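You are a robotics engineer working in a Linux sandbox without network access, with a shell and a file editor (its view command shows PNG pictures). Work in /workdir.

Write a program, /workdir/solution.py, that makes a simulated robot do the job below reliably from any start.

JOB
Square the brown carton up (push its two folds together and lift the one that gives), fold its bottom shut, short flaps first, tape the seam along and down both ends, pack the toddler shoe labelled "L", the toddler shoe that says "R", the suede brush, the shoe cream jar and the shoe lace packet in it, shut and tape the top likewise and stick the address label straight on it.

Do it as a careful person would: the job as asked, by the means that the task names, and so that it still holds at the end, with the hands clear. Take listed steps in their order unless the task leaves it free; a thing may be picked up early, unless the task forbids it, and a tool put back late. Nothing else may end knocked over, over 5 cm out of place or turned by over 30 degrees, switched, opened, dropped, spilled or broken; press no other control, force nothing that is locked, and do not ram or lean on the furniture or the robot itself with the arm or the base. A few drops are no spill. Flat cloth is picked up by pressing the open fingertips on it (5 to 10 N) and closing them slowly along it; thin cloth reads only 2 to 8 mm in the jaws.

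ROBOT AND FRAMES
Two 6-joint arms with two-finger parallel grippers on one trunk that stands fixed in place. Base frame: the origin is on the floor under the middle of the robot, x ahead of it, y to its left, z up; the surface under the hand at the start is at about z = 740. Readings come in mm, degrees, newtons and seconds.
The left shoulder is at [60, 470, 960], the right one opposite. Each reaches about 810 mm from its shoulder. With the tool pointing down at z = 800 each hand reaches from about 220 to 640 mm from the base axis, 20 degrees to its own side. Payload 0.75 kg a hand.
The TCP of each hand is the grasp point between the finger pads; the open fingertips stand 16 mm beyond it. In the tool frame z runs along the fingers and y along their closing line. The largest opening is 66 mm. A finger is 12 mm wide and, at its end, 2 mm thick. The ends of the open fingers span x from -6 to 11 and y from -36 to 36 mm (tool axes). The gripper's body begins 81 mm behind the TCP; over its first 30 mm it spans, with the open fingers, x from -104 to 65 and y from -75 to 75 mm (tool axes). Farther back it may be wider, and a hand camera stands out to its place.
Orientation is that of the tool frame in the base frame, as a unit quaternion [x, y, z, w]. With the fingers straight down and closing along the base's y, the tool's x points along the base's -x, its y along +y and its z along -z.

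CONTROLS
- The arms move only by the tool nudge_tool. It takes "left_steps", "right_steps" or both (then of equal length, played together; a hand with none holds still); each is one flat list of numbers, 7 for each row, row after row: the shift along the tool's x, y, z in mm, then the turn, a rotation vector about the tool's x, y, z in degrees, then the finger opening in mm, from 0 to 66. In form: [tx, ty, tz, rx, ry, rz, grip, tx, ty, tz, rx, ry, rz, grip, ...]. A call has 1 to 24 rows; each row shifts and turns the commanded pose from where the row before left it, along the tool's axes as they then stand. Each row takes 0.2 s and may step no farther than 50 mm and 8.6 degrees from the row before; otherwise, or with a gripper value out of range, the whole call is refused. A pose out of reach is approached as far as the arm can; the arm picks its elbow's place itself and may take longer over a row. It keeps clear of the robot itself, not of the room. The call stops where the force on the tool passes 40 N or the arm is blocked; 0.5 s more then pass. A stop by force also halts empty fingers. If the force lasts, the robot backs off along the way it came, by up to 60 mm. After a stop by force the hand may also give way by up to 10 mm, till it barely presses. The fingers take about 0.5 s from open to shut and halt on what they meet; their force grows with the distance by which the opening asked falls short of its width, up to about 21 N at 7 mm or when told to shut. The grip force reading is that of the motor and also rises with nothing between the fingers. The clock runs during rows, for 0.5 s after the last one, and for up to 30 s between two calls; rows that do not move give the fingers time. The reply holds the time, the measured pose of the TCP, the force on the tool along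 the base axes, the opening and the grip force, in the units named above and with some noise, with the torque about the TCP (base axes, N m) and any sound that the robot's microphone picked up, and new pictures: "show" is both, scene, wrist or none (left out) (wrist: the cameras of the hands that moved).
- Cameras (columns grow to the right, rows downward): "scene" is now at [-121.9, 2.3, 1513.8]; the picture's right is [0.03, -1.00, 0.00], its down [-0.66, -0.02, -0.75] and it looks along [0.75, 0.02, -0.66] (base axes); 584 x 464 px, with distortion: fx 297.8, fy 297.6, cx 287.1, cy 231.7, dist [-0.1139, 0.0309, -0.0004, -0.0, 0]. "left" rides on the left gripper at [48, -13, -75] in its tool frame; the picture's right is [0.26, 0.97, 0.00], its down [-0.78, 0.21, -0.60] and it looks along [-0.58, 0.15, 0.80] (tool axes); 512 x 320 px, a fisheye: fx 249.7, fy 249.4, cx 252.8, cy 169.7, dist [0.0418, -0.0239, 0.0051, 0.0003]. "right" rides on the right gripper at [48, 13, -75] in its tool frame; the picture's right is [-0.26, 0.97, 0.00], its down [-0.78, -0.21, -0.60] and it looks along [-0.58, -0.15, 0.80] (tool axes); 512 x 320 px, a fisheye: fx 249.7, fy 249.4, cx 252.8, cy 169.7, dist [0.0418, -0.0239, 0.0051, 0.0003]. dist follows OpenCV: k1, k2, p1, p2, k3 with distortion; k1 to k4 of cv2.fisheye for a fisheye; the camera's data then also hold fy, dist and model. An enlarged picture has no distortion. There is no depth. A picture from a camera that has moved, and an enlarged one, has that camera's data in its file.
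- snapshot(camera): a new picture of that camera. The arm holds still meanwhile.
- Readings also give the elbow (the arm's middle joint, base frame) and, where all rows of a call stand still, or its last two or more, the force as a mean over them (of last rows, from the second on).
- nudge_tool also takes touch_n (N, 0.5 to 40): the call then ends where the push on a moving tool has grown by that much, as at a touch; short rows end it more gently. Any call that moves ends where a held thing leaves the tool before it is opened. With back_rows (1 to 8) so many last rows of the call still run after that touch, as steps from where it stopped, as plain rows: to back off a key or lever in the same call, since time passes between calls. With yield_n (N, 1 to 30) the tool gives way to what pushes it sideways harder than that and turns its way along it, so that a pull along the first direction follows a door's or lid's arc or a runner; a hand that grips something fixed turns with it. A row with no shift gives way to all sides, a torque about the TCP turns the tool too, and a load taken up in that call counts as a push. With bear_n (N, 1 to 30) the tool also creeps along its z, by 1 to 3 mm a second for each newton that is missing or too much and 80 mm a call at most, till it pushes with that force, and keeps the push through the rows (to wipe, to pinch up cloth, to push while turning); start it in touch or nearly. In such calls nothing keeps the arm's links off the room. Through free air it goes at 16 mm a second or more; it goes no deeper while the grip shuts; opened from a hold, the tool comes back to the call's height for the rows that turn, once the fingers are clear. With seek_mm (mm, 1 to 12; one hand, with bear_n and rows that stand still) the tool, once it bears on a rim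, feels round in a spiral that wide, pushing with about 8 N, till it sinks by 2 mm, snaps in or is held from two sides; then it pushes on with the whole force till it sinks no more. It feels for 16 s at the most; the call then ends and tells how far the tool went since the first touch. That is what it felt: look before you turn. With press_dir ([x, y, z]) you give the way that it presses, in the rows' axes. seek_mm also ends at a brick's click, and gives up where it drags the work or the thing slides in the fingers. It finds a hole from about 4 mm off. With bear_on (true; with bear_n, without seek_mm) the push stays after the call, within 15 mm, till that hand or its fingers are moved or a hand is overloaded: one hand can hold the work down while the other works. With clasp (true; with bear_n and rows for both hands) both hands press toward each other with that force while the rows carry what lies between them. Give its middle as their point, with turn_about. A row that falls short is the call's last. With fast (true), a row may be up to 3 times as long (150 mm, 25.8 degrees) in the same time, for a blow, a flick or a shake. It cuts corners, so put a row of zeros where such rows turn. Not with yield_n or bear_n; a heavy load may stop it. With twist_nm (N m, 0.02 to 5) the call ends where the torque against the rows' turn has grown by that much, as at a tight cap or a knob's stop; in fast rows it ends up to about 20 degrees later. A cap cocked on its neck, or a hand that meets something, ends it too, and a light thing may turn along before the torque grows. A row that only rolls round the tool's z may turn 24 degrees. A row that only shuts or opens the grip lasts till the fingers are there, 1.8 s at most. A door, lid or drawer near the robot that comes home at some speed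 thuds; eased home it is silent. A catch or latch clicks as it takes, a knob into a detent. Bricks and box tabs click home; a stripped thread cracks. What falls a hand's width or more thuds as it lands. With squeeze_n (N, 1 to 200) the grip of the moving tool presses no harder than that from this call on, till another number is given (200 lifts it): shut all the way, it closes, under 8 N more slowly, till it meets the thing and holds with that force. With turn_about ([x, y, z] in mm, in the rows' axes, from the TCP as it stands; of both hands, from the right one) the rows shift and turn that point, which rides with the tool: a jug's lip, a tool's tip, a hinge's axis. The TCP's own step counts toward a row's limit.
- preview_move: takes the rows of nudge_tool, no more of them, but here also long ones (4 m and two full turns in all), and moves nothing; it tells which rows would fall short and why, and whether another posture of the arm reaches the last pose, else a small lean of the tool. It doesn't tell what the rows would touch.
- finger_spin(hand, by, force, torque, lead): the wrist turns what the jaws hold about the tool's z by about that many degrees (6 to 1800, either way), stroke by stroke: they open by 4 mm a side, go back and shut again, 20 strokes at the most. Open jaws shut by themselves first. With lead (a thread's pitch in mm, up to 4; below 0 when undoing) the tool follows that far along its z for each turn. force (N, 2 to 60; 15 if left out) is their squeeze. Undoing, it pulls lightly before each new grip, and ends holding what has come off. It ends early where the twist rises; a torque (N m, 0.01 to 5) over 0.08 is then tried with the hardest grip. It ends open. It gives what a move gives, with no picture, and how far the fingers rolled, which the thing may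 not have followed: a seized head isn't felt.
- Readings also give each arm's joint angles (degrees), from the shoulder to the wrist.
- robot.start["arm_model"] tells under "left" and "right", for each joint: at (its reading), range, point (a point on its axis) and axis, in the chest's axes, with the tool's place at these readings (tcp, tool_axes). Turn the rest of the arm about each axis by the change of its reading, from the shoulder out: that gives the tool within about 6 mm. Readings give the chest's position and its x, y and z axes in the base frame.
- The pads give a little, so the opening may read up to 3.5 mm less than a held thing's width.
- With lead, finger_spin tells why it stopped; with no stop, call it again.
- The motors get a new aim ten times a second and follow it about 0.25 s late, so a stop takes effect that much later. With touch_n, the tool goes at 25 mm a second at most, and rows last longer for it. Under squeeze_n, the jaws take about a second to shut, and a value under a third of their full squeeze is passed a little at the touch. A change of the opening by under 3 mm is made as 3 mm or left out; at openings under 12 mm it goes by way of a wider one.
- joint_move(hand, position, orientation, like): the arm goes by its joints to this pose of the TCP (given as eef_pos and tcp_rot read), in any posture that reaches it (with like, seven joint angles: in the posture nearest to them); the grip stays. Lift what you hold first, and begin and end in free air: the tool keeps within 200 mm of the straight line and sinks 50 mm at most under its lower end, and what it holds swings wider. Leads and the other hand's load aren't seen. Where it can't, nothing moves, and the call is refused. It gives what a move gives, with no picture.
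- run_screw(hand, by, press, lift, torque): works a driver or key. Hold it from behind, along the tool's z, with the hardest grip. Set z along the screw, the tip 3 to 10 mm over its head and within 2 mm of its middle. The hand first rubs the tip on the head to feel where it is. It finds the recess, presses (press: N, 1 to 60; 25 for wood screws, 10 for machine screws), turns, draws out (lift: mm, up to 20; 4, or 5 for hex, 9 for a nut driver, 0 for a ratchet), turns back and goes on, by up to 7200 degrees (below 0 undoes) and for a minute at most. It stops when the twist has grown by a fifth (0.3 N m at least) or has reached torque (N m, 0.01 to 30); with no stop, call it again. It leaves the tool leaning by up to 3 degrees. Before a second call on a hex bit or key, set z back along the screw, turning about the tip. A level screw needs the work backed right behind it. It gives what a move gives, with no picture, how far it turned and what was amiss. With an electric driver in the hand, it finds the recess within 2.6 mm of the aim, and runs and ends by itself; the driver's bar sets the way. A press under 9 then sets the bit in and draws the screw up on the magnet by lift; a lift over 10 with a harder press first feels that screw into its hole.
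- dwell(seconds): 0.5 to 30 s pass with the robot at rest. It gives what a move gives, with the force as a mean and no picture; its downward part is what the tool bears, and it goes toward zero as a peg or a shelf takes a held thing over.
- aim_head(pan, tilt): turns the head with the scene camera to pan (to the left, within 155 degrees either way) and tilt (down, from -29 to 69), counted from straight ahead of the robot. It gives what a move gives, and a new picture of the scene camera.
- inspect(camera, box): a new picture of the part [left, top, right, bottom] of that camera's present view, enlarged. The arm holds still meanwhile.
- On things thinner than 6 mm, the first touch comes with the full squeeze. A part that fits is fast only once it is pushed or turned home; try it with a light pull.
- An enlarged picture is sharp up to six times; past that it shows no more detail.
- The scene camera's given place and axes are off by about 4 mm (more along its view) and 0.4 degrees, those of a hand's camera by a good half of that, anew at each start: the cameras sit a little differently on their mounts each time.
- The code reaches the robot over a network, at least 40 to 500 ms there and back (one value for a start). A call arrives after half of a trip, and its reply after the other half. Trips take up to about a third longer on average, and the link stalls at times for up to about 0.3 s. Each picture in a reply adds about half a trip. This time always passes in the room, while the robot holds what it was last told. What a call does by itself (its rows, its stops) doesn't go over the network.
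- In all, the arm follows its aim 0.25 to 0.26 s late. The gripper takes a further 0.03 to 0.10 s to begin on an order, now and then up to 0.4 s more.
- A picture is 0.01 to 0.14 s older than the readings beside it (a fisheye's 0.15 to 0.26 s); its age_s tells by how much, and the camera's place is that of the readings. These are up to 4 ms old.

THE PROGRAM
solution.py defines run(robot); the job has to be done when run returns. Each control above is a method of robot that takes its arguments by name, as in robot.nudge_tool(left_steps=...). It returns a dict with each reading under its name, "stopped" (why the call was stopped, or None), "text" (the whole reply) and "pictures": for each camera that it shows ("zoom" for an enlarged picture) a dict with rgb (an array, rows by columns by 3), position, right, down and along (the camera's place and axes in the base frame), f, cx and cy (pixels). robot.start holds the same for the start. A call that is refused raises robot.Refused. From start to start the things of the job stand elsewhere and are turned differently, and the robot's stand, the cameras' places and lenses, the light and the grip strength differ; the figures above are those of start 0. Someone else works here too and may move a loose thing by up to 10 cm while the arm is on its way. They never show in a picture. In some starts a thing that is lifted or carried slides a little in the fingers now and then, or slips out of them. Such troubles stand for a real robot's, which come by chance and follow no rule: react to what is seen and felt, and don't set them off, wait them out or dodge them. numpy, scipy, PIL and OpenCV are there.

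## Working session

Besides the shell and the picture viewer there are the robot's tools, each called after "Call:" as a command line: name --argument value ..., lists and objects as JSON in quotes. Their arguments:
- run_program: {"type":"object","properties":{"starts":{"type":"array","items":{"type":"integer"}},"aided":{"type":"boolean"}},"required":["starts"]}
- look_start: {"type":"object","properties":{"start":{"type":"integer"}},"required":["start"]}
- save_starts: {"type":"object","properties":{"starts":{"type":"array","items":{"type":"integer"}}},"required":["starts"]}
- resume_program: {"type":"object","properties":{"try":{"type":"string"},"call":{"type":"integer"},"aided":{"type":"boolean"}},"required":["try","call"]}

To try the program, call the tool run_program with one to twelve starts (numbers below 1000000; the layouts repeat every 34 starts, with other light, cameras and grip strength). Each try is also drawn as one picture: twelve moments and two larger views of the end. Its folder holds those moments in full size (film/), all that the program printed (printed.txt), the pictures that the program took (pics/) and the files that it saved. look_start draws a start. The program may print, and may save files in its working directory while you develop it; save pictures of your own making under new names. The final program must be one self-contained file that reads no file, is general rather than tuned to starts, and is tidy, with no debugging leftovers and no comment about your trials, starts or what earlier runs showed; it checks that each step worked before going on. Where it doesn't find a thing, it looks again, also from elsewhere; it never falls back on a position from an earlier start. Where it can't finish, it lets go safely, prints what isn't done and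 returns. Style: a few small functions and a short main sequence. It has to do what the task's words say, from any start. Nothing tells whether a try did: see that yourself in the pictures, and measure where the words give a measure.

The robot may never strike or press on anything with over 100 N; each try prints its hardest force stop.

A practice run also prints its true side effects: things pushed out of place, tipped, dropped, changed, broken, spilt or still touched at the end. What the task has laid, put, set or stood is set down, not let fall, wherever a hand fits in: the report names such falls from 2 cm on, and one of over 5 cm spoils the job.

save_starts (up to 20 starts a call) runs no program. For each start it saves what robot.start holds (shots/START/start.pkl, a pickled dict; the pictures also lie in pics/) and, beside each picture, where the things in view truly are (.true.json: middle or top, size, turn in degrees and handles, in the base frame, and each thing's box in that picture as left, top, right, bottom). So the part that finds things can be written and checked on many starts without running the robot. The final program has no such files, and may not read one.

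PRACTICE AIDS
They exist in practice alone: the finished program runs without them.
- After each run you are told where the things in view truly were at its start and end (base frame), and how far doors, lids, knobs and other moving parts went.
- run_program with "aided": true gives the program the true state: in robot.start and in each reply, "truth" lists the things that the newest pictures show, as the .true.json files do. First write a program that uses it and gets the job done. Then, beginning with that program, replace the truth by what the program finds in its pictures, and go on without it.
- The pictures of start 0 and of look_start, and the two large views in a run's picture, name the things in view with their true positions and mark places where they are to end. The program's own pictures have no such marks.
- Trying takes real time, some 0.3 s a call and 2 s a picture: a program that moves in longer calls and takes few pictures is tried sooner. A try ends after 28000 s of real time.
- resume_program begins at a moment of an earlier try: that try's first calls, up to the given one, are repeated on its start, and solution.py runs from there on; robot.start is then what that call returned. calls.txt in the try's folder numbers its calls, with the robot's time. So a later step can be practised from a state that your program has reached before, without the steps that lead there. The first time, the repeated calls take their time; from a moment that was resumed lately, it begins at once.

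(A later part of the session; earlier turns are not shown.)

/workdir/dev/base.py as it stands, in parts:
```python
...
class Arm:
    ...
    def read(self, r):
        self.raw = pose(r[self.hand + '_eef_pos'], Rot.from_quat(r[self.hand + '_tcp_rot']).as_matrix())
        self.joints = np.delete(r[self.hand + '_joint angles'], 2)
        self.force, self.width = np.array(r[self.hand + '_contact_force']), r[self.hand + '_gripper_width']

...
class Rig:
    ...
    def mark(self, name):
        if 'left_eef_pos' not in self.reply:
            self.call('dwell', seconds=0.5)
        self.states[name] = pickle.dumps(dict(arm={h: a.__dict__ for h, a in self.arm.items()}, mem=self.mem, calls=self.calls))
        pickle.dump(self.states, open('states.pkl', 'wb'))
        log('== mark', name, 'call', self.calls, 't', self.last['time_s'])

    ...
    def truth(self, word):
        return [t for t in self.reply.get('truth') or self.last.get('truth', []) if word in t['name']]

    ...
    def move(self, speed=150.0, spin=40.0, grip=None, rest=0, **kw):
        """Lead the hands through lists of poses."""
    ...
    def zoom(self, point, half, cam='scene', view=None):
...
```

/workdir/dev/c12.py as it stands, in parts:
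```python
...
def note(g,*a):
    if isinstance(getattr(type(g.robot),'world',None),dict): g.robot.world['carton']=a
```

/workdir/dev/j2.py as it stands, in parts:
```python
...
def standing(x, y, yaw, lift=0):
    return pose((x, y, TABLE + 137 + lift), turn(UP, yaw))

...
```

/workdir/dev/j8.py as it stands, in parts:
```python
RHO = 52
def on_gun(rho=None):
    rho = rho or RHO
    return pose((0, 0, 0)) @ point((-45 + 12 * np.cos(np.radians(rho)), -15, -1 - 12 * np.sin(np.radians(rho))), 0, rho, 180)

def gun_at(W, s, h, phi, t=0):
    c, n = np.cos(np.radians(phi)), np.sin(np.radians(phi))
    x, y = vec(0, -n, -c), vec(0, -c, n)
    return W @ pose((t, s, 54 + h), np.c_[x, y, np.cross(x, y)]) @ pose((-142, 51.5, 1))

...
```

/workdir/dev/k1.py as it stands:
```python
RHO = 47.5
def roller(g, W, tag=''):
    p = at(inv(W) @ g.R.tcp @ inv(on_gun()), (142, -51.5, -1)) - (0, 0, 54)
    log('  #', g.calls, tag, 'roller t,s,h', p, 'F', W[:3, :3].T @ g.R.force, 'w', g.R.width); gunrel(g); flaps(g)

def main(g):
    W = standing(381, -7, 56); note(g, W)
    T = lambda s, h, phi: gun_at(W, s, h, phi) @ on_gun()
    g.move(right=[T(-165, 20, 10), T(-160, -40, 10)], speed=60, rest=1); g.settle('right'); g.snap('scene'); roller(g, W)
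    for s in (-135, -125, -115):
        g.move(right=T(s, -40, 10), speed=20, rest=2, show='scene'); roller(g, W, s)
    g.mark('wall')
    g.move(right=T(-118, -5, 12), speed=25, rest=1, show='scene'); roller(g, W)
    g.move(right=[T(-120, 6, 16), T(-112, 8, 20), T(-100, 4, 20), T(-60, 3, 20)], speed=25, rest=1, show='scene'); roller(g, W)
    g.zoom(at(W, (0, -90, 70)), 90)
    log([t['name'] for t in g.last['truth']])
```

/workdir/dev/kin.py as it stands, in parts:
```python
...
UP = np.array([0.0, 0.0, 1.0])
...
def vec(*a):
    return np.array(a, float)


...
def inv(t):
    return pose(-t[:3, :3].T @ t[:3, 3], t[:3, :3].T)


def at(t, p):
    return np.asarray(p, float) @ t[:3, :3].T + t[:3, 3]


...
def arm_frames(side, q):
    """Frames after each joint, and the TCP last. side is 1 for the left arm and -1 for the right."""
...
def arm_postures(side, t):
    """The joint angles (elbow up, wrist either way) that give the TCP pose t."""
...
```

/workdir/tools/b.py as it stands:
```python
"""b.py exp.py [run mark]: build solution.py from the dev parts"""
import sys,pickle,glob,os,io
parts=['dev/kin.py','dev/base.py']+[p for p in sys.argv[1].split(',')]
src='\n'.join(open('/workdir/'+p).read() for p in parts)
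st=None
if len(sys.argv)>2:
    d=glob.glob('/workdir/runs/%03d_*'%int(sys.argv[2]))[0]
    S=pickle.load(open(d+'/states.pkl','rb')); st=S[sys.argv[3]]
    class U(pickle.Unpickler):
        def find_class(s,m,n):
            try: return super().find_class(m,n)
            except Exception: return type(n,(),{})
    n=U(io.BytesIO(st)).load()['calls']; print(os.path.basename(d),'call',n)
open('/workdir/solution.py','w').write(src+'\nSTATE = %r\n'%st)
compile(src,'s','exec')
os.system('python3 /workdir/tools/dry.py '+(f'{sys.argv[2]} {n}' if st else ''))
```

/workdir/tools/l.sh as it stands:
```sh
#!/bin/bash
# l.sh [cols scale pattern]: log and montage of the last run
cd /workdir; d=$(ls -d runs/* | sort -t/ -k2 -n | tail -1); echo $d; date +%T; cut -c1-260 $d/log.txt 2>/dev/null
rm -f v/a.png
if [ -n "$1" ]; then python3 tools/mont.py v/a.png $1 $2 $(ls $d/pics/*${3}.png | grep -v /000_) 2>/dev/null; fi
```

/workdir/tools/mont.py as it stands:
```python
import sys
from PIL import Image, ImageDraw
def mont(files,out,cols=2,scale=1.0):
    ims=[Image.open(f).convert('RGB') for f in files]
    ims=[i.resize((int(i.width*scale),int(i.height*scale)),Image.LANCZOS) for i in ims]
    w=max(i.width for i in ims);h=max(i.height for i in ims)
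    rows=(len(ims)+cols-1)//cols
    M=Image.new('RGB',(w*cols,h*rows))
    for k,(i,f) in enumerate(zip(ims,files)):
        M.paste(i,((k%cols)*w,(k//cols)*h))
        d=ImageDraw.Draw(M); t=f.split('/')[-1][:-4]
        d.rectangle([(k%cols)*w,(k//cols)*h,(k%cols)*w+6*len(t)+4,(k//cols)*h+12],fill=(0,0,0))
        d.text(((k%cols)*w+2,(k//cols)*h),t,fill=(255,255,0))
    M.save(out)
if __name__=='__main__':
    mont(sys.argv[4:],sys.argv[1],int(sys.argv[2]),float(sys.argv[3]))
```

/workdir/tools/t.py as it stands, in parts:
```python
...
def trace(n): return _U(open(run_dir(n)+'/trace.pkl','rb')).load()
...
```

Call:
resume_program --try "040_start12" --call 148 --aided true

```text
start 12: the program ran to its end; ended at 324 s after 11 calls; force stops 0; side effects: pc carton front bottom is still touched; pc gun is still touched; pc carton back bottom is still touched; picture: runs/041_start12/film.png
truly, at the start (base frame, mm): brown carton middle [441.0, 100.0, 742.0], turned -90.0 degrees; toddler shoe middle [371.0, 385.0, 762.0], turned 0.0 degrees; brown carton inside top [396.0, 100.0, 828.0], turned -90.0 degrees; toddler shoe middle [669.0, 396.0, 762.0], turned -71.0 degrees; suede brush middle [504.0, 267.0, 754.0], turned -34.0 degrees; shoe cream jar middle [558.0, 453.0, 759.0], turned -73.0 degrees; shoe lace packet middle [606.0, 263.0, 751.0], turned -88.0 degrees; address label middle [511.0, -450.0, 815.0], turned -90.0 degrees; brown carton back bottom flap middle [347.0, -70.0, 752.0], turned to 0.0 degrees (shut 90.0, open 0.0); brown carton back wall middle [441.0, -70.0, 752.0], turned to 178.0 degrees (shut 90.0, open 0.0); brown carton front bottom flap middle [347.0, 100.0, 742.0], turned to 0.0 degrees (shut 90.0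, open 0.0); brown carton back top flap middle [535.0, -70.0, 752.0], turned to 0.0 degrees (shut 90.0, open 0.0); brown carton left bottom flap middle [351.0, 135.0, 749.0], turned to 0.0 degrees (shut 90.0, open 0.0); brown carton left wall middle [441.0, 135.0, 749.0], turned to 2.0 degrees (shut 90.0, open 0.0); red tape gun middle [455.0, -298.0, 769.0], turned 5.0 degrees; brown carton front top flap middle [535.0, 100.0, 742.0], turned to 0.0 degrees (shut 90.0, open 0.0)
truly, at the end (base frame, mm): brown carton middle [332.0, -80.0, 876.0], turned -34.0 degrees; toddler shoe middle [371.0, 385.0, 762.0], turned 0.0 degrees; brown carton inside top [380.0, -8.0, 921.0], turned -34.0 degrees; toddler shoe middle [669.0, 396.0, 762.0], turned -71.0 degrees; suede brush middle [504.0, 268.0, 754.0], turned -34.0 degrees; shoe cream jar middle [558.0, 453.0, 759.0], turned -73.0 degrees; shoe lace packet middle [610.0, 263.0, 751.0], turned -82.0 degrees; address label middle [511.0, -450.0, 815.0], turned -90.0 degrees; brown carton left bottom flap middle [317.0, 33.0, 923.0], turned to 90.0 degrees (shut 90.0, open 0.0); brown carton front bottom flap middle [356.0, -44.0, 927.0], turned to 90.3 degrees (shut 90.0, open 0.0); brown carton back bottom flap middle [410.0, 25.0, 927.0], turned to 90.0 degrees (shut 90.0, open 0.0); red tape gun middle [448.0, -59.0, 1084.0], turned -40.0 degrees; brown carton left wall middle [282.0, 58.0, 876.0], turned to 87.7 degrees (shut 90.0, open 0.0); brown carton back wall middle [434.0, 60.0, 876.0], turned to 92.3 degrees (shut 90.0, open 0.0); brown carton right bottom flap middle [449.0, -52.0, 923.0], turned to 90.0 degrees (shut 90.0, open 0.0); brown carton left top flap middle [282.0, 58.0, 786.0], turned to 0.0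 degrees (shut 90.0, open 0.0)
truly, parts that move: brown carton back bottom flap turns from 90 (shut) to 0 (open) degrees: 0 at the start, 0 to 90 on the way, 90 at the end; brown carton back wall turns from 90 (shut) to 0 (open) degrees: 178 at the start, 92.3 to 178 on the way, 92.3 at the end; brown carton front bottom flap turns from 90 (shut) to 0 (open) degrees: 0 at the start, 0 to 90.3 on the way, 90.3 at the end; brown carton back top flap turns from 90 (shut) to 0 (open) degrees: 0 at the start, 0 to 0 on the way, 0 at the end; brown carton left bottom flap turns from 90 (shut) to 0 (open) degrees: 0 at the start, 0 to 90 on the way, 90 at the end; brown carton left wall turns from 90 (shut) to 0 (open) degrees: 2 at the start, 2 to 87.7 on the way, 87.7 at the end; brown carton front top flap turns from 90 (shut) to 0 (open) degrees: 0 at the start, 0 to 2 on the way, 2 at the end; brown carton right bottom flap turns from 90 (shut) to 0 (open) degrees: 90 at the start, 90 to 90 on the way, 90 at the end
```

```bash
cd /workdir && tools/l.sh 1 1 zoom
```

```text
runs/041_start12
23:19:38
  # 152  roller t,s,h [  -0.1 -158.8  -40.6] F [ 9.1 -3.7 -2.9] w 21.8
    gun  [534.0, -115.0, 1037.0] -27.0 91 dev [2.3 1.3 2.3] [3.2 1.9 3.1] nose [0.9 0.4 1.1]
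      307.8 Fb=90 Kb=90 Kw=92 Lb=90 Lw=88 Rb=90 [332, -80, 876] y-34 t90 inside[380, -8, 921] y-34 tNone
  # 153 -135 roller t,s,h [  -0.7 -137.7  -45.4] F [ 9.3 -4.3 -4.3] w 21.8
    gun  [516.0, -102.0, 1032.0] -30.0 91 dev [2.7 1.  2.2] [3.5 2.2 3.9] nose [ 1.5 -0.7 -0.4]
      310.7 Fb=90 Kb=90 Kw=92 Lb=90 Lw=88 Rb=90 [332, -80, 876] y-34 t90 inside[380, -8, 921] y-34 tNone
  # 154 -125 roller t,s,h [  -2.6 -133.9  -46.5] F [ 5.9 -4.  -6.6] w 21.8
    gun  [512.0, -100.0, 1031.0] -32.0 90 dev [3.  1.9 1.5] [2.9 0.5 3.6] nose [ 3.   4.  -1.6]
      312.6 Fb=90 Kb=90 Kw=92 Lb=90 Lw=88 Rb=90 [332, -80, 876] y-34 t90 inside[380, -8, 921] y-34 tNone
  # 155 -115 roller t,s,h [  -4.2 -128.8  -47.4] F [ 7.  -6.8 -5.6] w 21.8
    gun  [507.0, -98.0, 1031.0] -33.0 90 dev [2.8 3.8 1.8] [ 3.7 -0.8  3.4] nose [ 1.5 10.7 -0.5]
      314.5 Fb=90 Kb=90 Kw=92 Lb=90 Lw=88 Rb=90 [332, -80, 876] y-34 t90 inside[380, -8, 921] y-34 tNone
== mark wall call 155 t 314.5
  # 156  roller t,s,h [  -7.2 -128.1  -19. ] F [ 0.6 -4.4 -8.6] w 22.1
    gun  [503.0, -95.0, 1060.0] -36.0 89 dev [2.5 2.8 1.4] [ 3.8 -0.5  3.6] nose [ 0.6  7.8 -2. ]
      317.2 Fb=90 Kb=90 Kw=92 Lb=90 Lw=88 Rb=90 [332, -80, 876] y-34 t90 inside[380, -8, 921] y-34 tNone
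  # 157  roller t,s,h [ -6.8 -82.8  -2.6] F [ 2.  -5.6 -0.8] w 25.5
    gun  [448.0, -59.0, 1083.0] -40.0 81 dev [ 0.6 11.1  3. ] [ 6.6 -7.2  1. ] nose [-8.2 38.4  5.9]
      322.5 Fb=90 Kb=90 Kw=92 Lb=90 Lw=88 Rb=90 [332, -80, 876] y-34 t90 inside[380, -8, 921] y-34 tNone
['brown carton', 'toddler shoe', 'brown carton inside', 'toddler shoe', 'suede brush', 'shoe cream jar', 'shoe lace packet', 'address label', 'brown carton left bottom flap', 'brown carton front bottom flap', 'brown carton back bottom flap', 'red tape gun', 'b
== mark end call 159 t 324.3
```

View /workdir/v/a.png

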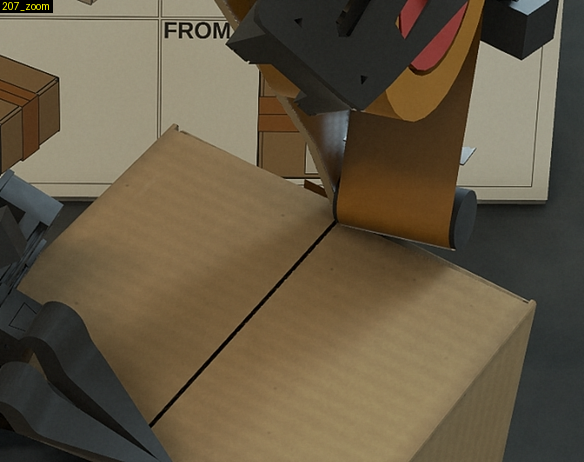

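```bash
cd /workdir && ls runs/041_start12 runs/041_start12/film; python3 -c "
from PIL import Image
im=Image.open('runs/041_start12/film.png'); print(im.size)
import glob
for f in sorted(glob.glob('runs/041_start12/film/*')): print(f, Image.open(f).size)
"
```

```text
runs/041_start12:
calls.txt
film
film.png
log.txt
pics
printed.txt
solution.py
states.pkl
trace.pkl

runs/041_start12/film:
00_271s.png
01_286s.png
02_303s.png
03_303s.png
04_308s.png
05_311s.png
06_313s.png
07_315s.png
08_317s.png
09_317s.png
10_322s.png
11_324s.png
(1280, 1000)
runs/041_start12/film/00_271s.png (640, 400)
runs/041_start12/film/01_286s.png (640, 400)
runs/041_start12/film/02_303s.png (640, 400)
runs/041_start12/film/03_303s.png (640, 400)
runs/041_start12/film/04_308s.png (640, 400)
runs/041_start12/film/05_311s.png (640, 400)
runs/041_start12/film/06_313s.png (640, 400)
runs/041_start12/film/07_315s.png (640, 400)
runs/041_start12/film/08_317s.png (640, 400)
runs/041_start12/film/09_317s.png (640, 400)
runs/041_start12/film/10_322s.png (640, 400)
runs/041_start12/film/11_324s.png (640, 400)
```

View /workdir/runs/041_start12/film.png

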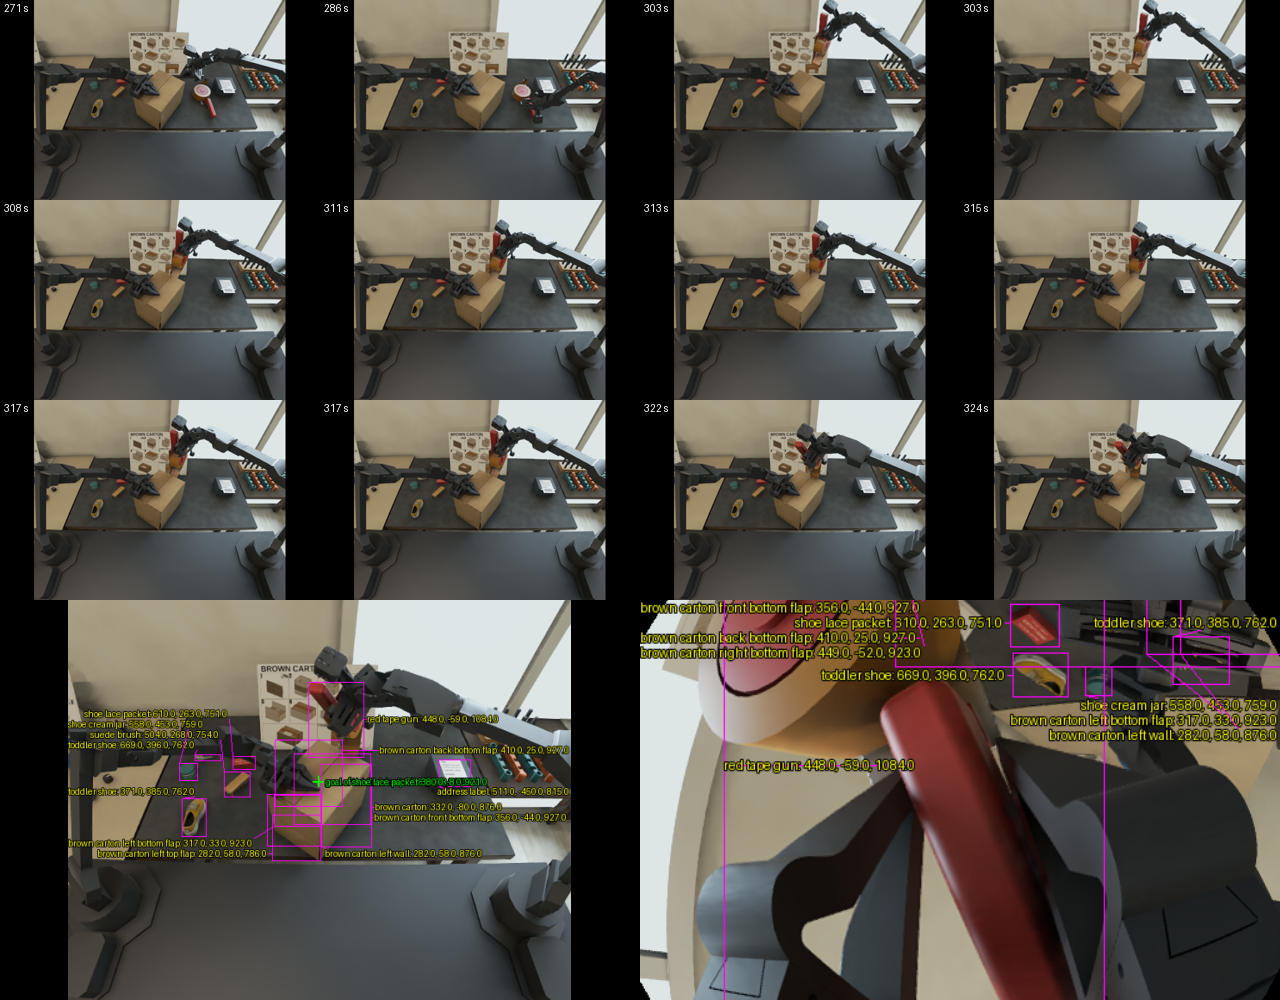

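```bash
cd /workdir && python3 - <<'EOF'
s=open('dev/k1.py').read()
open('dev/k1.py','w').write(s[:s.index('def main(g)')])
EOF
cat > dev/k2.py <<'EOF'
def main(g):
    W = standing(381, -7, 56); note(g, W)
    T = lambda s, h, phi, t=8: gun_at(W, s, h, phi, t) @ on_gun()
    g.move(right=[T(-120, -5, 12), T(-126, 45, 12)], speed=25, rest=1, show='scene'); roller(g, W)
    g.zoom(at(W, (0, -120, 70)), 70)
    g.move(right=[T(-110, 40, 14), T(-100, 5, 16)], speed=25, rest=1, show='scene'); roller(g, W)
    g.zoom(at(W, (0, -120, 70)), 70)
    g.move(right=[T(-40, 5, 20)], speed=25, rest=1, show='scene'); roller(g, W)
    g.zoom(at(W, (0, -90, 70)), 70)
    g.mark('top')
    g.move(right=[T(-40, 50, 20)], speed=25, rest=1, show='scene'); roller(g, W)
    g.zoom(at(W, (0, -90, 70)), 70)
EOF
echo $(cat P),dev/k1.py > P; python3 tools/b.py $(cat P),dev/k2.py 41 wall
```

```text
dry ok

041_start12 call 155
```

Call:
resume_program --try "041_start12" --call 155 --aided true

```text
start 12: the program ran to its end; ended at 334 s after 10 calls; force stops 0; side effects: pc carton front bottom is still touched; pc gun is still touched; pc carton back bottom is still touched; picture: runs/042_start12/film.png
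truly, at the start (base frame, mm): brown carton middle [441.0, 100.0, 742.0], turned -90.0 degrees; toddler shoe middle [371.0, 385.0, 762.0], turned 0.0 degrees; brown carton inside top [396.0, 100.0, 828.0], turned -90.0 degrees; toddler shoe middle [669.0, 396.0, 762.0], turned -71.0 degrees; suede brush middle [504.0, 267.0, 754.0], turned -34.0 degrees; shoe cream jar middle [558.0, 453.0, 759.0], turned -73.0 degrees; shoe lace packet middle [606.0, 263.0, 751.0], turned -88.0 degrees; address label middle [511.0, -450.0, 815.0], turned -90.0 degrees; brown carton back bottom flap middle [347.0, -70.0, 752.0], turned to 0.0 degrees (shut 90.0, open 0.0); brown carton back wall middle [441.0, -70.0, 752.0], turned to 178.0 degrees (shut 90.0, open 0.0); brown carton front bottom flap middle [347.0, 100.0, 742.0], turned to 0.0 degrees (shut 90.0, open 0.0); brown carton back top flap middle [535.0, -70.0, 752.0], turned to 0.0 degrees (shut 90.0, open 0.0); brown carton left bottom flap middle [351.0, 135.0, 749.0], turned to 0.0 degrees (shut 90.0, open 0.0); brown carton left wall middle [441.0, 135.0, 749.0], turned to 2.0 degrees (shut 90.0, open 0.0); red tape gun middle [455.0, -298.0, 769.0], turned 5.0 degrees; brown carton front top flap middle [535.0, 100.0, 742.0], turned to 0.0 degrees (shut 90.0, open 0.0)
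truly, at the end (base frame, mm): brown carton middle [332.0, -80.0, 876.0], turned -34.0 degrees; toddler shoe middle [371.0, 385.0, 762.0], turned 0.0 degrees; brown carton inside top [380.0, -8.0, 921.0], turned -34.0 degrees; toddler shoe middle [669.0, 396.0, 762.0], turned -71.0 degrees; suede brush middle [504.0, 268.0, 754.0], turned -34.0 degrees; shoe cream jar middle [558.0, 453.0, 759.0], turned -73.0 degrees; shoe lace packet middle [610.0, 263.0, 751.0], turned -82.0 degrees; address label middle [511.0, -450.0, 815.0], turned -90.0 degrees; brown carton left bottom flap middle [317.0, 33.0, 923.0], turned to 90.0 degrees (shut 90.0, open 0.0); brown carton front bottom flap middle [356.0, -44.0, 927.0], turned to 90.3 degrees (shut 90.0, open 0.0); brown carton back bottom flap middle [410.0, 24.0, 927.0], turned to 90.2 degrees (shut 90.0, open 0.0); red tape gun middle [419.0, -24.0, 1111.0], turned -38.0 degrees; brown carton left wall middle [282.0, 58.0, 876.0], turned to 87.7 degrees (shut 90.0, open 0.0); brown carton back wall middle [434.0, 60.0, 876.0], turned to 92.3 degrees (shut 90.0, open 0.0); brown carton right bottom flap middle [449.0, -53.0, 923.0], turned to 90.0 degrees (shut 90.0, open 0.0); brown carton left top flap middle [282.0, 58.0, 786.0], turned to 0.0 degrees (shut 90.0, open 0.0)
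truly, parts that move: brown carton back bottom flap turns from 90 (shut) to 0 (open) degrees: 0 at the start, 0 to 90.3 on the way, 90.2 at the end; brown carton back wall turns from 90 (shut) to 0 (open) degrees: 178 at the start, 92.3 to 178 on the way, 92.3 at the end; brown carton front bottom flap turns from 90 (shut) to 0 (open) degrees: 0 at the start, 0 to 90.3 on the way, 90.3 at the end; brown carton back top flap turns from 90 (shut) to 0 (open) degrees: 0 at the start, 0 to 0 on the way, 0 at the end; brown carton left bottom flap turns from 90 (shut) to 0 (open) degrees: 0 at the start, 0 to 90 on the way, 90 at the end; brown carton left wall turns from 90 (shut) to 0 (open) degrees: 2 at the start, 2 to 87.7 on the way, 87.7 at the end; brown carton front top flap turns from 90 (shut) to 0 (open) degrees: 0 at the start, 0 to 0 on the way, 0 at the end; brown carton right bottom flap turns from 90 (shut) to 0 (open) degrees: 90 at the start, 90 to 90 on the way, 90 at the end
```

```bash
cd /workdir && tools/l.sh 2 0.9 zoom
```

```text
runs/042_start12
23:21:56
  # 156  roller t,s,h [   5.4 -124.3   31.1] F [-12.4   4.1 -10.8] w 21.8
    gun  [508.0, -85.0, 1108.0] -35.0 90 dev [3.9 1.6 1.9] [4.6 0.9 3.2] nose [2.9 2.5 0. ]
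      319.4 Fb=90 Kb=90 Kw=92 Lb=90 Lw=88 Rb=90 [332, -80, 876] y-34 t90 inside[380, -8, 921] y-34 tNone
  # 158  roller t,s,h [   8.7 -102.4   11.4] F [ 8.8 -2.5  9.8] w 21.8
    gun  [479.0, -67.0, 1090.0] -30.0 91 dev [4.1 2.4 1.9] [3.9 1.1 3.2] nose [ 4.3  4.4 -0.2]
      323.5 Fb=90 Kb=90 Kw=92 Lb=90 Lw=88 Rb=90 [332, -80, 876] y-34 t90 inside[380, -8, 921] y-34 tNone
  # 160  roller t,s,h [  8.7 -43.   11.4] F [ 1.9 -1.2  3.2] w 21.8
    gun  [420.0, -29.0, 1091.0] -31.0 91 dev [3.4 2.1 2.3] [5.1 1.  3.1] nose [0.7 3.9 1.1]
      328.0 Fb=90 Kb=90 Kw=92 Lb=90 Lw=88 Rb=90 [332, -80, 876] y-34 t90 inside[380, -8, 921] y-34 tNone
== mark top call 162 t 329.8
  # 163  roller t,s,h [  5.  -37.3  31.8] F [-11.7  -0.4 -10.9] w 21.8
    gun  [419.0, -24.0, 1111.0] -38.0 89 dev [3.8 2.1 1.6] [4.4 1.7 2.9] nose [ 2.9  2.7 -0.4]
      332.6 Fb=90 Kb=90 Kw=92 Lb=90 Lw=88 Rb=90 [332, -80, 876] y-34 t90 inside[380, -8, 921] y-34 tNone
== mark end call 165 t 334.3
```

View /workdir/v/a.png

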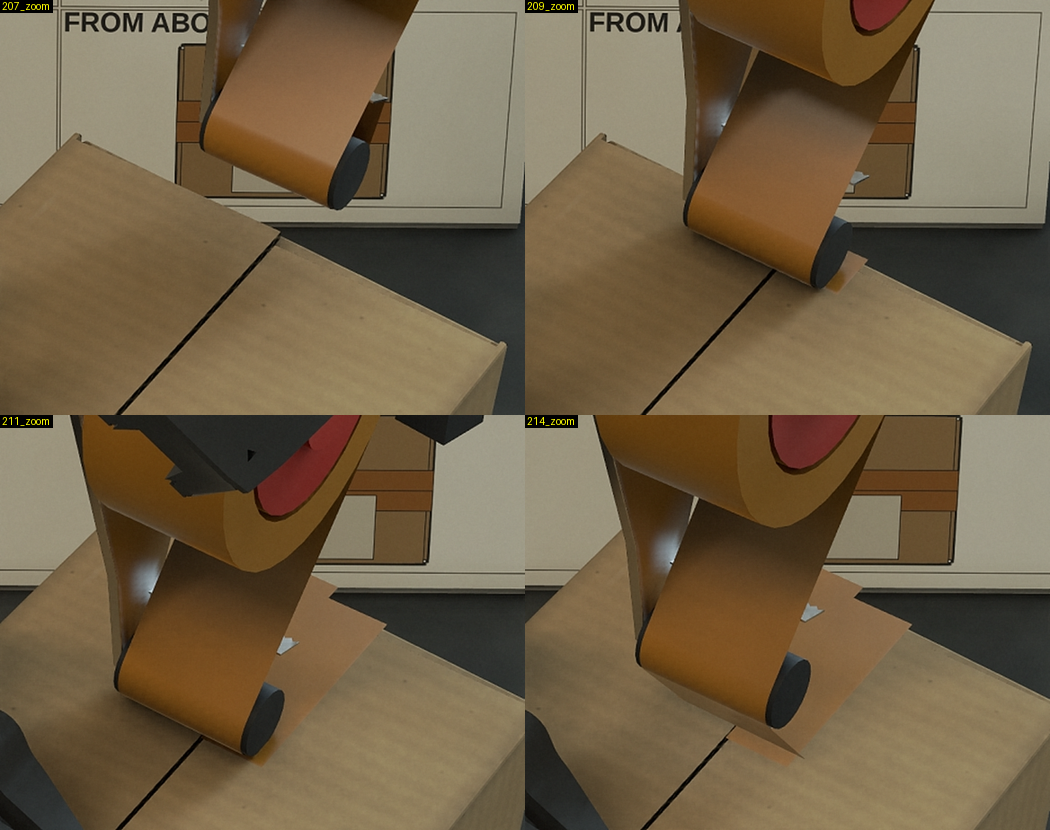

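```bash
cd /workdir && cat > dev/k2.py <<'EOF'
def main(g):
    W = standing(381, -7, 56); note(g, W)
    T = lambda s, h, phi, t=4: gun_at(W, s, h, phi, t) @ on_gun()
    for phi, s in ((8, -98), (-12, -118), (-30, -118), (-30, -100)):
        g.move(right=[T(-160, -30, phi), T(-150, -40, phi)], speed=50, rest=1)
        g.move(right=T(s, -40, phi), speed=25, rest=2, show='scene'); roller(g, W, (phi, s))
        g.move(right=T(s, -15, phi), speed=25, rest=1, show='scene'); roller(g, W)
        g.move(right=[T(-135, -10, phi), T(-135, 45, phi)], speed=25, rest=1)
        g.zoom(at(W, (0, -120, 70)), 70)
        g.move(right=T(-160, 40, phi))
EOF
sed -i 's/gunrel(g); flaps(g)$/gunrel(g)/' dev/k1.py
python3 tools/b.py $(cat P),dev/k2.py 41 wall
```

```text
DRY FAIL RuntimeError('right out of reach [ 598.3 -152.3 1122. ] None') [(637, 'g.move(right=[T(-135, -10, phi), T(-135, 45, phi)], speed=25, rest=1)'), (307, 'goal = {h: self.arm[h].lead(s[h]) for h in paths}')]

041_start12 call 155
```

Call:
resume_program --try "041_start12" --call 155 --aided true

```text
start 12: the program crashed; ended at 351 s after 15 calls; force stops 0; side effects: pc carton front bottom is still touched; pc gun is still touched; pc carton back bottom is still touched; picture: runs/043_start12/film.png
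truly, at the start (base frame, mm): brown carton middle [441.0, 100.0, 742.0], turned -90.0 degrees; toddler shoe middle [371.0, 385.0, 762.0], turned 0.0 degrees; brown carton inside top [396.0, 100.0, 828.0], turned -90.0 degrees; toddler shoe middle [669.0, 396.0, 762.0], turned -71.0 degrees; suede brush middle [504.0, 267.0, 754.0], turned -34.0 degrees; shoe cream jar middle [558.0, 453.0, 759.0], turned -73.0 degrees; shoe lace packet middle [606.0, 263.0, 751.0], turned -88.0 degrees; address label middle [511.0, -450.0, 815.0], turned -90.0 degrees; brown carton back bottom flap middle [347.0, -70.0, 752.0], turned to 0.0 degrees (shut 90.0, open 0.0); brown carton back wall middle [441.0, -70.0, 752.0], turned to 178.0 degrees (shut 90.0, open 0.0); brown carton front bottom flap middle [347.0, 100.0, 742.0], turned to 0.0 degrees (shut 90.0, open 0.0); brown carton back top flap middle [535.0, -70.0, 752.0], turned to 0.0 degrees (shut 90.0, open 0.0); brown carton left bottom flap middle [351.0, 135.0, 749.0], turned to 0.0 degrees (shut 90.0, open 0.0); brown carton left wall middle [441.0, 135.0, 749.0], turned to 2.0 degrees (shut 90.0, open 0.0); red tape gun middle [455.0, -298.0, 769.0], turned 5.0 degrees; brown carton front top flap middle [535.0, 100.0, 742.0], turned to 0.0 degrees (shut 90.0, open 0.0)
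truly, at the end (base frame, mm): brown carton middle [332.0, -80.0, 876.0], turned -34.0 degrees; toddler shoe middle [371.0, 385.0, 762.0], turned 0.0 degrees; brown carton inside top [380.0, -8.0, 921.0], turned -34.0 degrees; toddler shoe middle [669.0, 396.0, 762.0], turned -71.0 degrees; suede brush middle [504.0, 268.0, 754.0], turned -34.0 degrees; shoe cream jar middle [558.0, 453.0, 759.0], turned -73.0 degrees; shoe lace packet middle [610.0, 263.0, 751.0], turned -82.0 degrees; address label middle [511.0, -450.0, 815.0], turned -90.0 degrees; brown carton left bottom flap middle [317.0, 33.0, 923.0], turned to 90.0 degrees (shut 90.0, open 0.0); brown carton front bottom flap middle [356.0, -44.0, 927.0], turned to 90.3 degrees (shut 90.0, open 0.0); brown carton back bottom flap middle [410.0, 24.0, 927.0], turned to 90.1 degrees (shut 90.0, open 0.0); red tape gun middle [583.0, -145.0, 986.0], turned 143.0 degrees; brown carton left wall middle [282.0, 58.0, 876.0], turned to 87.7 degrees (shut 90.0, open 0.0); brown carton back wall middle [434.0, 60.0, 876.0], turned to 92.3 degrees (shut 90.0, open 0.0); brown carton right bottom flap middle [449.0, -53.0, 923.0], turned to 90.0 degrees (shut 90.0, open 0.0); brown carton left top flap middle [282.0, 58.0, 786.0], turned to 0.0 degrees (shut 90.0, open 0.0)
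truly, parts that move: brown carton back bottom flap turns from 90 (shut) to 0 (open) degrees: 0 at the start, 0 to 90.1 on the way, 90.1 at the end; brown carton back wall turns from 90 (shut) to 0 (open) degrees: 178 at the start, 92.3 to 178 on the way, 92.3 at the end; brown carton front bottom flap turns from 90 (shut) to 0 (open) degrees: 0 at the start, 0 to 90.3 on the way, 90.3 at the end; brown carton back top flap turns from 90 (shut) to 0 (open) degrees: 0 at the start, 0 to 0 on the way, 0 at the end; brown carton left bottom flap turns from 90 (shut) to 0 (open) degrees: 0 at the start, 0 to 90 on the way, 90 at the end; brown carton left wall turns from 90 (shut) to 0 (open) degrees: 2 at the start, 2 to 87.7 on the way, 87.7 at the end; brown carton front top flap turns from 90 (shut) to 0 (open) degrees: 0 at the start, 0 to 0 on the way, 0 at the end; brown carton right bottom flap turns from 90 (shut) to 0 (open) degrees: 90 at the start, 90 to 90 on the way, 90 at the end
Traceback (most recent call last):
  File "solution.py", line 373, in run
    main(g)
    ~~~~^^^
  File "solution.py", line 637, in main
    g.move(right=[T(-135, -10, phi), T(-135, 45, phi)], speed=25, rest=1)
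    ~~~~~~^^^^^^^^^^^^^^^^^^^^^^^^^^^^^^^^^^^^^^^^^^^^^^^^^^^^^^^^^^^^^^^
  File "solution.py", line 307, in move
    goal = {h: self.arm[h].lead(s[h]) for h in paths}
               ~~~~~~~~~~~~~~~~^^^^^^
  File "solution.py", line 226, in lead
    raise RuntimeError(f'{self.hand} out of reach {t[:3,3]} {q}')
RuntimeError: right out of reach [ 598.3 -152.3 1122. ] None
```

```bash
cd /workdir && tools/l.sh 2 0.8 zoom
```

```text
runs/043_start12
23:24:51
  # 157 (8, -98) roller t,s,h [  -4.4 -118.   -57.9] F [ 9.7 -9.2 -3.5] w 22.9
    gun  [505.0, -93.0, 1020.0] -37.0 90 dev [2.7 5.5 1.7] [ 5.1 -3.4  3.6] nose [-0.9 18.7 -1.2]
  # 158  roller t,s,h [  -5.6 -115.7  -37.3] F [-0.3 -5.  -9.6] w 22.9
    gun  [504.0, -92.0, 1041.0] -37.0 90 dev [2.4 6.5 1.6] [ 5.5 -3.9  3.6] nose [-2.4 22.  -1.6]
  # 163 (-12, -118) roller t,s,h [  -4.4 -130.2  -63.7] F [ 11.4 -12.1  -1.6] w 22.1
    gun  [556.0, -126.0, 990.0] 145.0 90 dev [ 5.4  3.5 -0.3] [ 6.8 -0.9  3.6] nose [ 3.1 10.  -6.2]
  # 164  roller t,s,h [  -5.2 -129.7  -40.4] F [-1.  -2.7 -8.7] w 22.1
    gun  [555.0, -126.0, 1014.0] 147.0 90 dev [4.9 3.6 0.6] [ 6.4 -0.9  3.9] nose [ 2.7 10.4 -4.4]
  # 169 (-30, -118) roller t,s,h [  -7.  -132.3  -66.7] F [ 11.2 -14.6  -2.5] w 22.1
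    gun  [582.0, -149.0, 957.0] 144.0 90 dev [5.8 3.1 0.1] [ 6.9 -1.8  3.8] nose [ 4.2 10.5 -5.6]
  # 170  roller t,s,h [  -3.1 -130.4  -37.4] F [-3.8 -0.6 -9.6] w 22.1
    gun  [583.0, -145.0, 986.0] 143.0 91 dev [ 5.9  3.9 -0.1] [ 7.8 -2.4  4.3] nose [ 3.1 13.3 -6.6]
== mark end call 170 t 351.1
```

View /workdir/v/a.png

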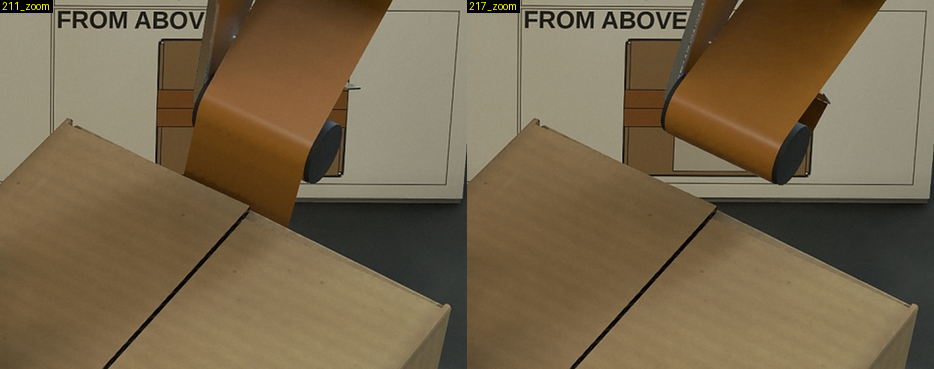

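```bash
cd /workdir
cat > /tmp/k1.py <<'EOF'
import sys; sys.path.insert(0,'/workdir/tools')
from t import *
from col import point
np.set_printoptions(precision=2,suppress=True,linewidth=200)
exec(open('/workdir/dev/j8.py').read().split('def gunrel')[0]); RHO=47.5
def jt(side,q,p,F):
    f=arm_frames(side,q); ax=[-side*f[0][:3,2],f[1][:3,1],f[2][:3,1],-side*f[3][:3,2],f[4][:3,1],-side*f[5][:3,2]]
    return np.array([a@np.cross(p-x[:3,3],F)/1000 for a,x in zip(ax,f)])
for n in (40,41,42,43):
  for t in trace(n):
    if t['name'] not in('nudge_tool',): continue
    a=t['arm']['right']; q=a['joints']
    qc=min([q+(c-q+180)%360-180 for c in arm_postures(-1,a['sent'])],key=lambda c:abs(c-q).sum())
    G=a['tcp']@inv(on_gun())
    print(n,t['n'],'q',q.round(),'meas-cmd',q-qc,'grav4N',jt(-1,q,at(G,(25,0,-4)),-4*UP),'wall1N',jt(-1,q,at(G,(142,-51,0)),vec(.83,-.56,0)))
EOF
python3 /tmp/k1.py | cut -c1-230
```

```text
40 134 q [ 18.  -6. 114.  49.  59. -83.] meas-cmd [ 0.55  1.75 -0.24 -0.66 -0.55  0.5 ] grav4N [ 0.    1.54  1.44 -0.48  0.08  0.03] wall1N [-0.35 -0.07 -0.26 -0.22 -0.27 -0.14]
40 136 q [  31.   16.  139. -116.   19.  -40.] meas-cmd [-0.05  0.13 -0.33  0.52 -0.31 -0.2 ] grav4N [ 0.    1.78  1.22  0.11 -0.52 -0.07] wall1N [-0.41 -0.08 -0.19  0.08  0.23  0.07]
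40 137 q [  31.   16.  139. -117.   19.  -39.] meas-cmd [-0.21  1.21 -0.1  -0.55 -0.2   0.85] grav4N [ 0.    1.78  1.21  0.11 -0.53 -0.07] wall1N [-0.41 -0.08 -0.19  0.08  0.23  0.07]
40 138 q [  31.   16.  139. -116.   19.  -40.] meas-cmd [-0.17  1.79  0.07  0.53 -0.17 -0.37] grav4N [ 0.    1.78  1.22  0.11 -0.52 -0.07] wall1N [-0.41 -0.08 -0.19  0.08  0.23  0.07]
40 139 q [  31.   23.  139. -132.   23.  -24.] meas-cmd [-0.06 -0.06  0.51  0.05 -0.61 -0.45] grav4N [ 0.    1.78  1.09  0.08 -0.65 -0.07] wall1N [-0.41 -0.09 -0.2   0.11  0.21  0.07]
40 140 q [  31.   23.  138. -132.   24.  -23.] meas-cmd [-0.04  0.27  0.35 -0.08 -0.4  -0.05] grav4N [ 0.    1.8   1.1   0.08 -0.66 -0.07] wall1N [-0.41 -0.09 -0.2   0.11  0.2   0.07]
40 141 q [  31.   23.  138. -132.   24.  -23.] meas-cmd [-0.17  0.54  0.15 -0.11 -0.4  -0.03] grav4N [ 0.    1.8   1.1   0.08 -0.66 -0.07] wall1N [-0.41 -0.09 -0.2   0.11  0.2   0.07]
40 142 q [  31.   23.  138. -132.   24.  -23.] meas-cmd [-0.07  0.64  0.05 -0.01 -0.4  -0.13] grav4N [ 0.    1.8   1.1   0.08 -0.66 -0.07] wall1N [-0.41 -0.09 -0.2   0.11  0.2   0.07]
40 143 q [  13.   18.   96.   23.   82. -132.] meas-cmd [ 0.89  0.21  0.63  0.64 -0.39 -2.86] grav4N [ 0.    1.61  1.01 -0.25 -0.13  0.03] wall1N [-0.28 -0.15 -0.33 -0.25 -0.26 -0.06]
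40 144 q [ 32.  18.  63.  16.  51. -34.] meas-cmd [-0.14  1.21  0.22 -0.32  1.04  0.51] grav4N [ 0.    2.46  1.86 -0.1   0.65  0.07] wall1N [-0.57 -0.   -0.11 -0.32 -0.16 -0.14]
40 145 q [ 32.  18.  63.  17.  50. -34.] meas-cmd [-0.09  2.49  0.06 -0.19  1.17  0.68] grav4N [ 0.    2.47  1.87 -0.11  0.66  0.07] wall1N [-0.58 -0.   -0.11 -0.32 -0.16 -0.14]
40 146 q [ 32.  18.  63.  16.  50. -34.] meas-cmd [-0.02  3.78 -0.05 -0.52  0.93  0.81] grav4N [ 0.    2.47  1.87 -0.1   0.66  0.08] wall1N [-0.58 -0.   -0.11 -0.31 -0.16 -0.14]
41 149 q [ 35.  17.  77.  15.  41. -32.] meas-cmd [-0.2   3.45 -0.14 -0.13  0.69  0.05] grav4N [ 0.    2.4   1.82 -0.06  0.6   0.06] wall1N [-0.56 -0.03 -0.13 -0.3  -0.16 -0.14]
41 150 q [ 35.  16.  77.  15.  41. -32.] meas-cmd [-0.24  3.48  0.26  0.01  0.72 -0.18] grav4N [ 0.    2.39  1.83 -0.06  0.61  0.06] wall1N [-0.56 -0.03 -0.12 -0.3  -0.16 -0.14]
41 151 q [ 35.  16.  77.  15.  41. -32.] meas-cmd [-0.26  3.29  0.61  0.24  0.4  -0.15] grav4N [ 0.    2.4   1.84 -0.07  0.62  0.06] wall1N [-0.56 -0.02 -0.12 -0.3  -0.16 -0.14]
41 153 q [ 38.  15.  79.  11.  39. -26.] meas-cmd [-0.26  3.38  0.3  -0.5   0.14  0.13] grav4N [ 0.    2.37  1.83 -0.02  0.62  0.06] wall1N [-0.56 -0.02 -0.11 -0.3  -0.13 -0.14]
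41 154 q [ 39.  14.  80.   9.  39. -25.] meas-cmd [-0.64  3.26  0.23 -0.65  0.24 -0.61] grav4N [ 0.    2.36  1.83 -0.    0.63  0.06] wall1N [-0.56 -0.02 -0.1  -0.3  -0.12 -0.14]
41 155 q [ 40.  14.  81.   8.  39. -24.] meas-cmd [-0.92  3.2   0.14 -0.64  0.3  -1.51] grav4N [0.   2.35 1.83 0.01 0.63 0.06] wall1N [-0.56 -0.02 -0.1  -0.3  -0.11 -0.14]
41 156 q [ 41.  14.  75.   4.  45. -22.] meas-cmd [-0.81  3.26  0.9  -0.4   0.33 -1.26] grav4N [0.   2.34 1.82 0.05 0.62 0.07] wall1N [-0.56 -0.01 -0.08 -0.32 -0.09 -0.14]
41 157 q [ 55.  11.  79. -19.  45.  -4.] meas-cmd [-1.2   1.87  0.28 -0.78  0.08 -3.46] grav4N [0.   2.26 1.8  0.33 0.57 0.09] wall1N [-0.56 -0.   -0.01 -0.32  0.04 -0.13]
42 156 q [ 41.  18.  60.   5.  56. -20.] meas-cmd [ 0.24  1.09  0.59 -0.17  0.31  0.35] grav4N [0.   2.39 1.8  0.03 0.62 0.07] wall1N [-0.57  0.   -0.07 -0.34 -0.09 -0.14]
42 158 q [ 48.  13.  73.  -5.  46. -14.] meas-cmd [-0.26  1.44 -1.1   0.12  0.83 -1.03] grav4N [0.   2.35 1.85 0.16 0.65 0.08] wall1N [-0.57 -0.   -0.04 -0.33 -0.04 -0.14]
42 160 q [ 59.  12.  75. -21.  47.   2.] meas-cmd [-0.2   0.56 -0.21 -0.29 -0.24 -0.51] grav4N [0.   2.28 1.8  0.34 0.57 0.09] wall1N [-0.57  0.    0.01 -0.32  0.06 -0.13]
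42 163 q [ 59.  15.  66. -17.  56.  -1.] meas-cmd [ 0.    0.85  1.07  0.05 -0.12  0.59] grav4N [0.   2.29 1.75 0.33 0.56 0.09] wall1N [-0.57 -0.    0.01 -0.34  0.04 -0.13]
43 156 q [ 35.  18.  76.  17.  42. -31.] meas-cmd [-0.03  2.78  0.5   0.04  0.41  0.26] grav4N [ 0.    2.4   1.8  -0.09  0.58  0.05] wall1N [-0.56 -0.03 -0.12 -0.3  -0.16 -0.14]
43 157 q [ 41.  15.  80.   8.  40. -23.] meas-cmd [-1.35  3.18  0.08 -1.23  0.28 -1.39] grav4N [0.   2.35 1.81 0.   0.6  0.06] wall1N [-0.56 -0.02 -0.1  -0.31 -0.11 -0.14]
43 158 q [ 41.  15.  76.   8.  44. -22.] meas-cmd [-1.05  3.12  1.35 -1.07 -0.22 -1.65] grav4N [0.   2.35 1.8  0.01 0.6  0.06] wall1N [-0.56 -0.02 -0.09 -0.32 -0.11 -0.14]
43 159 q [ 37.  19.  58.  12.  58. -23.] meas-cmd [ 0.11  0.89  0.85 -0.28  0.11  0.69] grav4N [ 0.    2.39  1.78 -0.06  0.6   0.06] wall1N [-0.56 -0.   -0.09 -0.34 -0.12 -0.14]
43 161 q [ 34.  21.  56.  14.  59. -27.] meas-cmd [ 0.35  0.99  0.62 -0.78  0.29  1.02] grav4N [ 0.    2.42  1.77 -0.09  0.59  0.06] wall1N [-0.56 -0.   -0.1  -0.33 -0.14 -0.14]
43 162 q [ 23.  30.  61.  39.  59. -39.] meas-cmd [-0.28  3.94 -0.53 -0.61  0.8   0.09] grav4N [ 0.    2.41  1.61 -0.46  0.31 -0.01] wall1N [-0.56 -0.05 -0.18 -0.26 -0.23 -0.13]
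43 163 q [ 25.  26.  68.  38.  54. -39.] meas-cmd [-1.02  3.59 -0.04 -0.74  0.25 -1.21] grav4N [ 0.    2.38  1.64 -0.43  0.33 -0.01] wall1N [-0.56 -0.05 -0.17 -0.26 -0.23 -0.13]
43 164 q [ 26.  26.  63.  36.  58. -36.] meas-cmd [-0.82  3.23  0.97 -0.9  -0.07 -1.63] grav4N [ 0.    2.38  1.64 -0.42  0.36 -0.01] wall1N [-0.56 -0.04 -0.16 -0.28 -0.21 -0.13]
43 165 q [ 24.  31.  42.  34.  72. -26.] meas-cmd [-0.01  0.71  1.45 -0.26 -0.41 -0.07] grav4N [ 0.    2.4   1.58 -0.43  0.43 -0.01] wall1N [-0.56  0.   -0.12 -0.3  -0.17 -0.13]
43 167 q [ 22.  36.  35.  34.  76. -27.] meas-cmd [-0.05  1.15  0.81 -0.71  0.06  0.15] grav4N [ 0.    2.44  1.54 -0.44  0.43 -0.01] wall1N [-0.56 -0.   -0.12 -0.29 -0.17 -0.13]
43 168 q [ 15.  44.  45.  52.  72. -36.] meas-cmd [-0.22  3.6   0.81 -1.14  0.08 -0.28] grav4N [ 0.    2.39  1.38 -0.7   0.12 -0.08] wall1N [-0.56 -0.06 -0.18 -0.2  -0.22 -0.11]
43 169 q [ 17.  38.  56.  52.  67. -39.] meas-cmd [-0.97  3.28  0.68 -1.52 -0.12 -1.54] grav4N [ 0.    2.35  1.42 -0.67  0.1  -0.07] wall1N [-0.56 -0.06 -0.19 -0.2  -0.23 -0.11]
43 170 q [ 17.  38.  51.  51.  70. -35.] meas-cmd [-0.67  2.97  0.85 -1.32 -0.37 -1.75] grav4N [ 0.    2.36  1.43 -0.68  0.16 -0.07] wall1N [-0.56 -0.04 -0.17 -0.21 -0.22 -0.11]
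```

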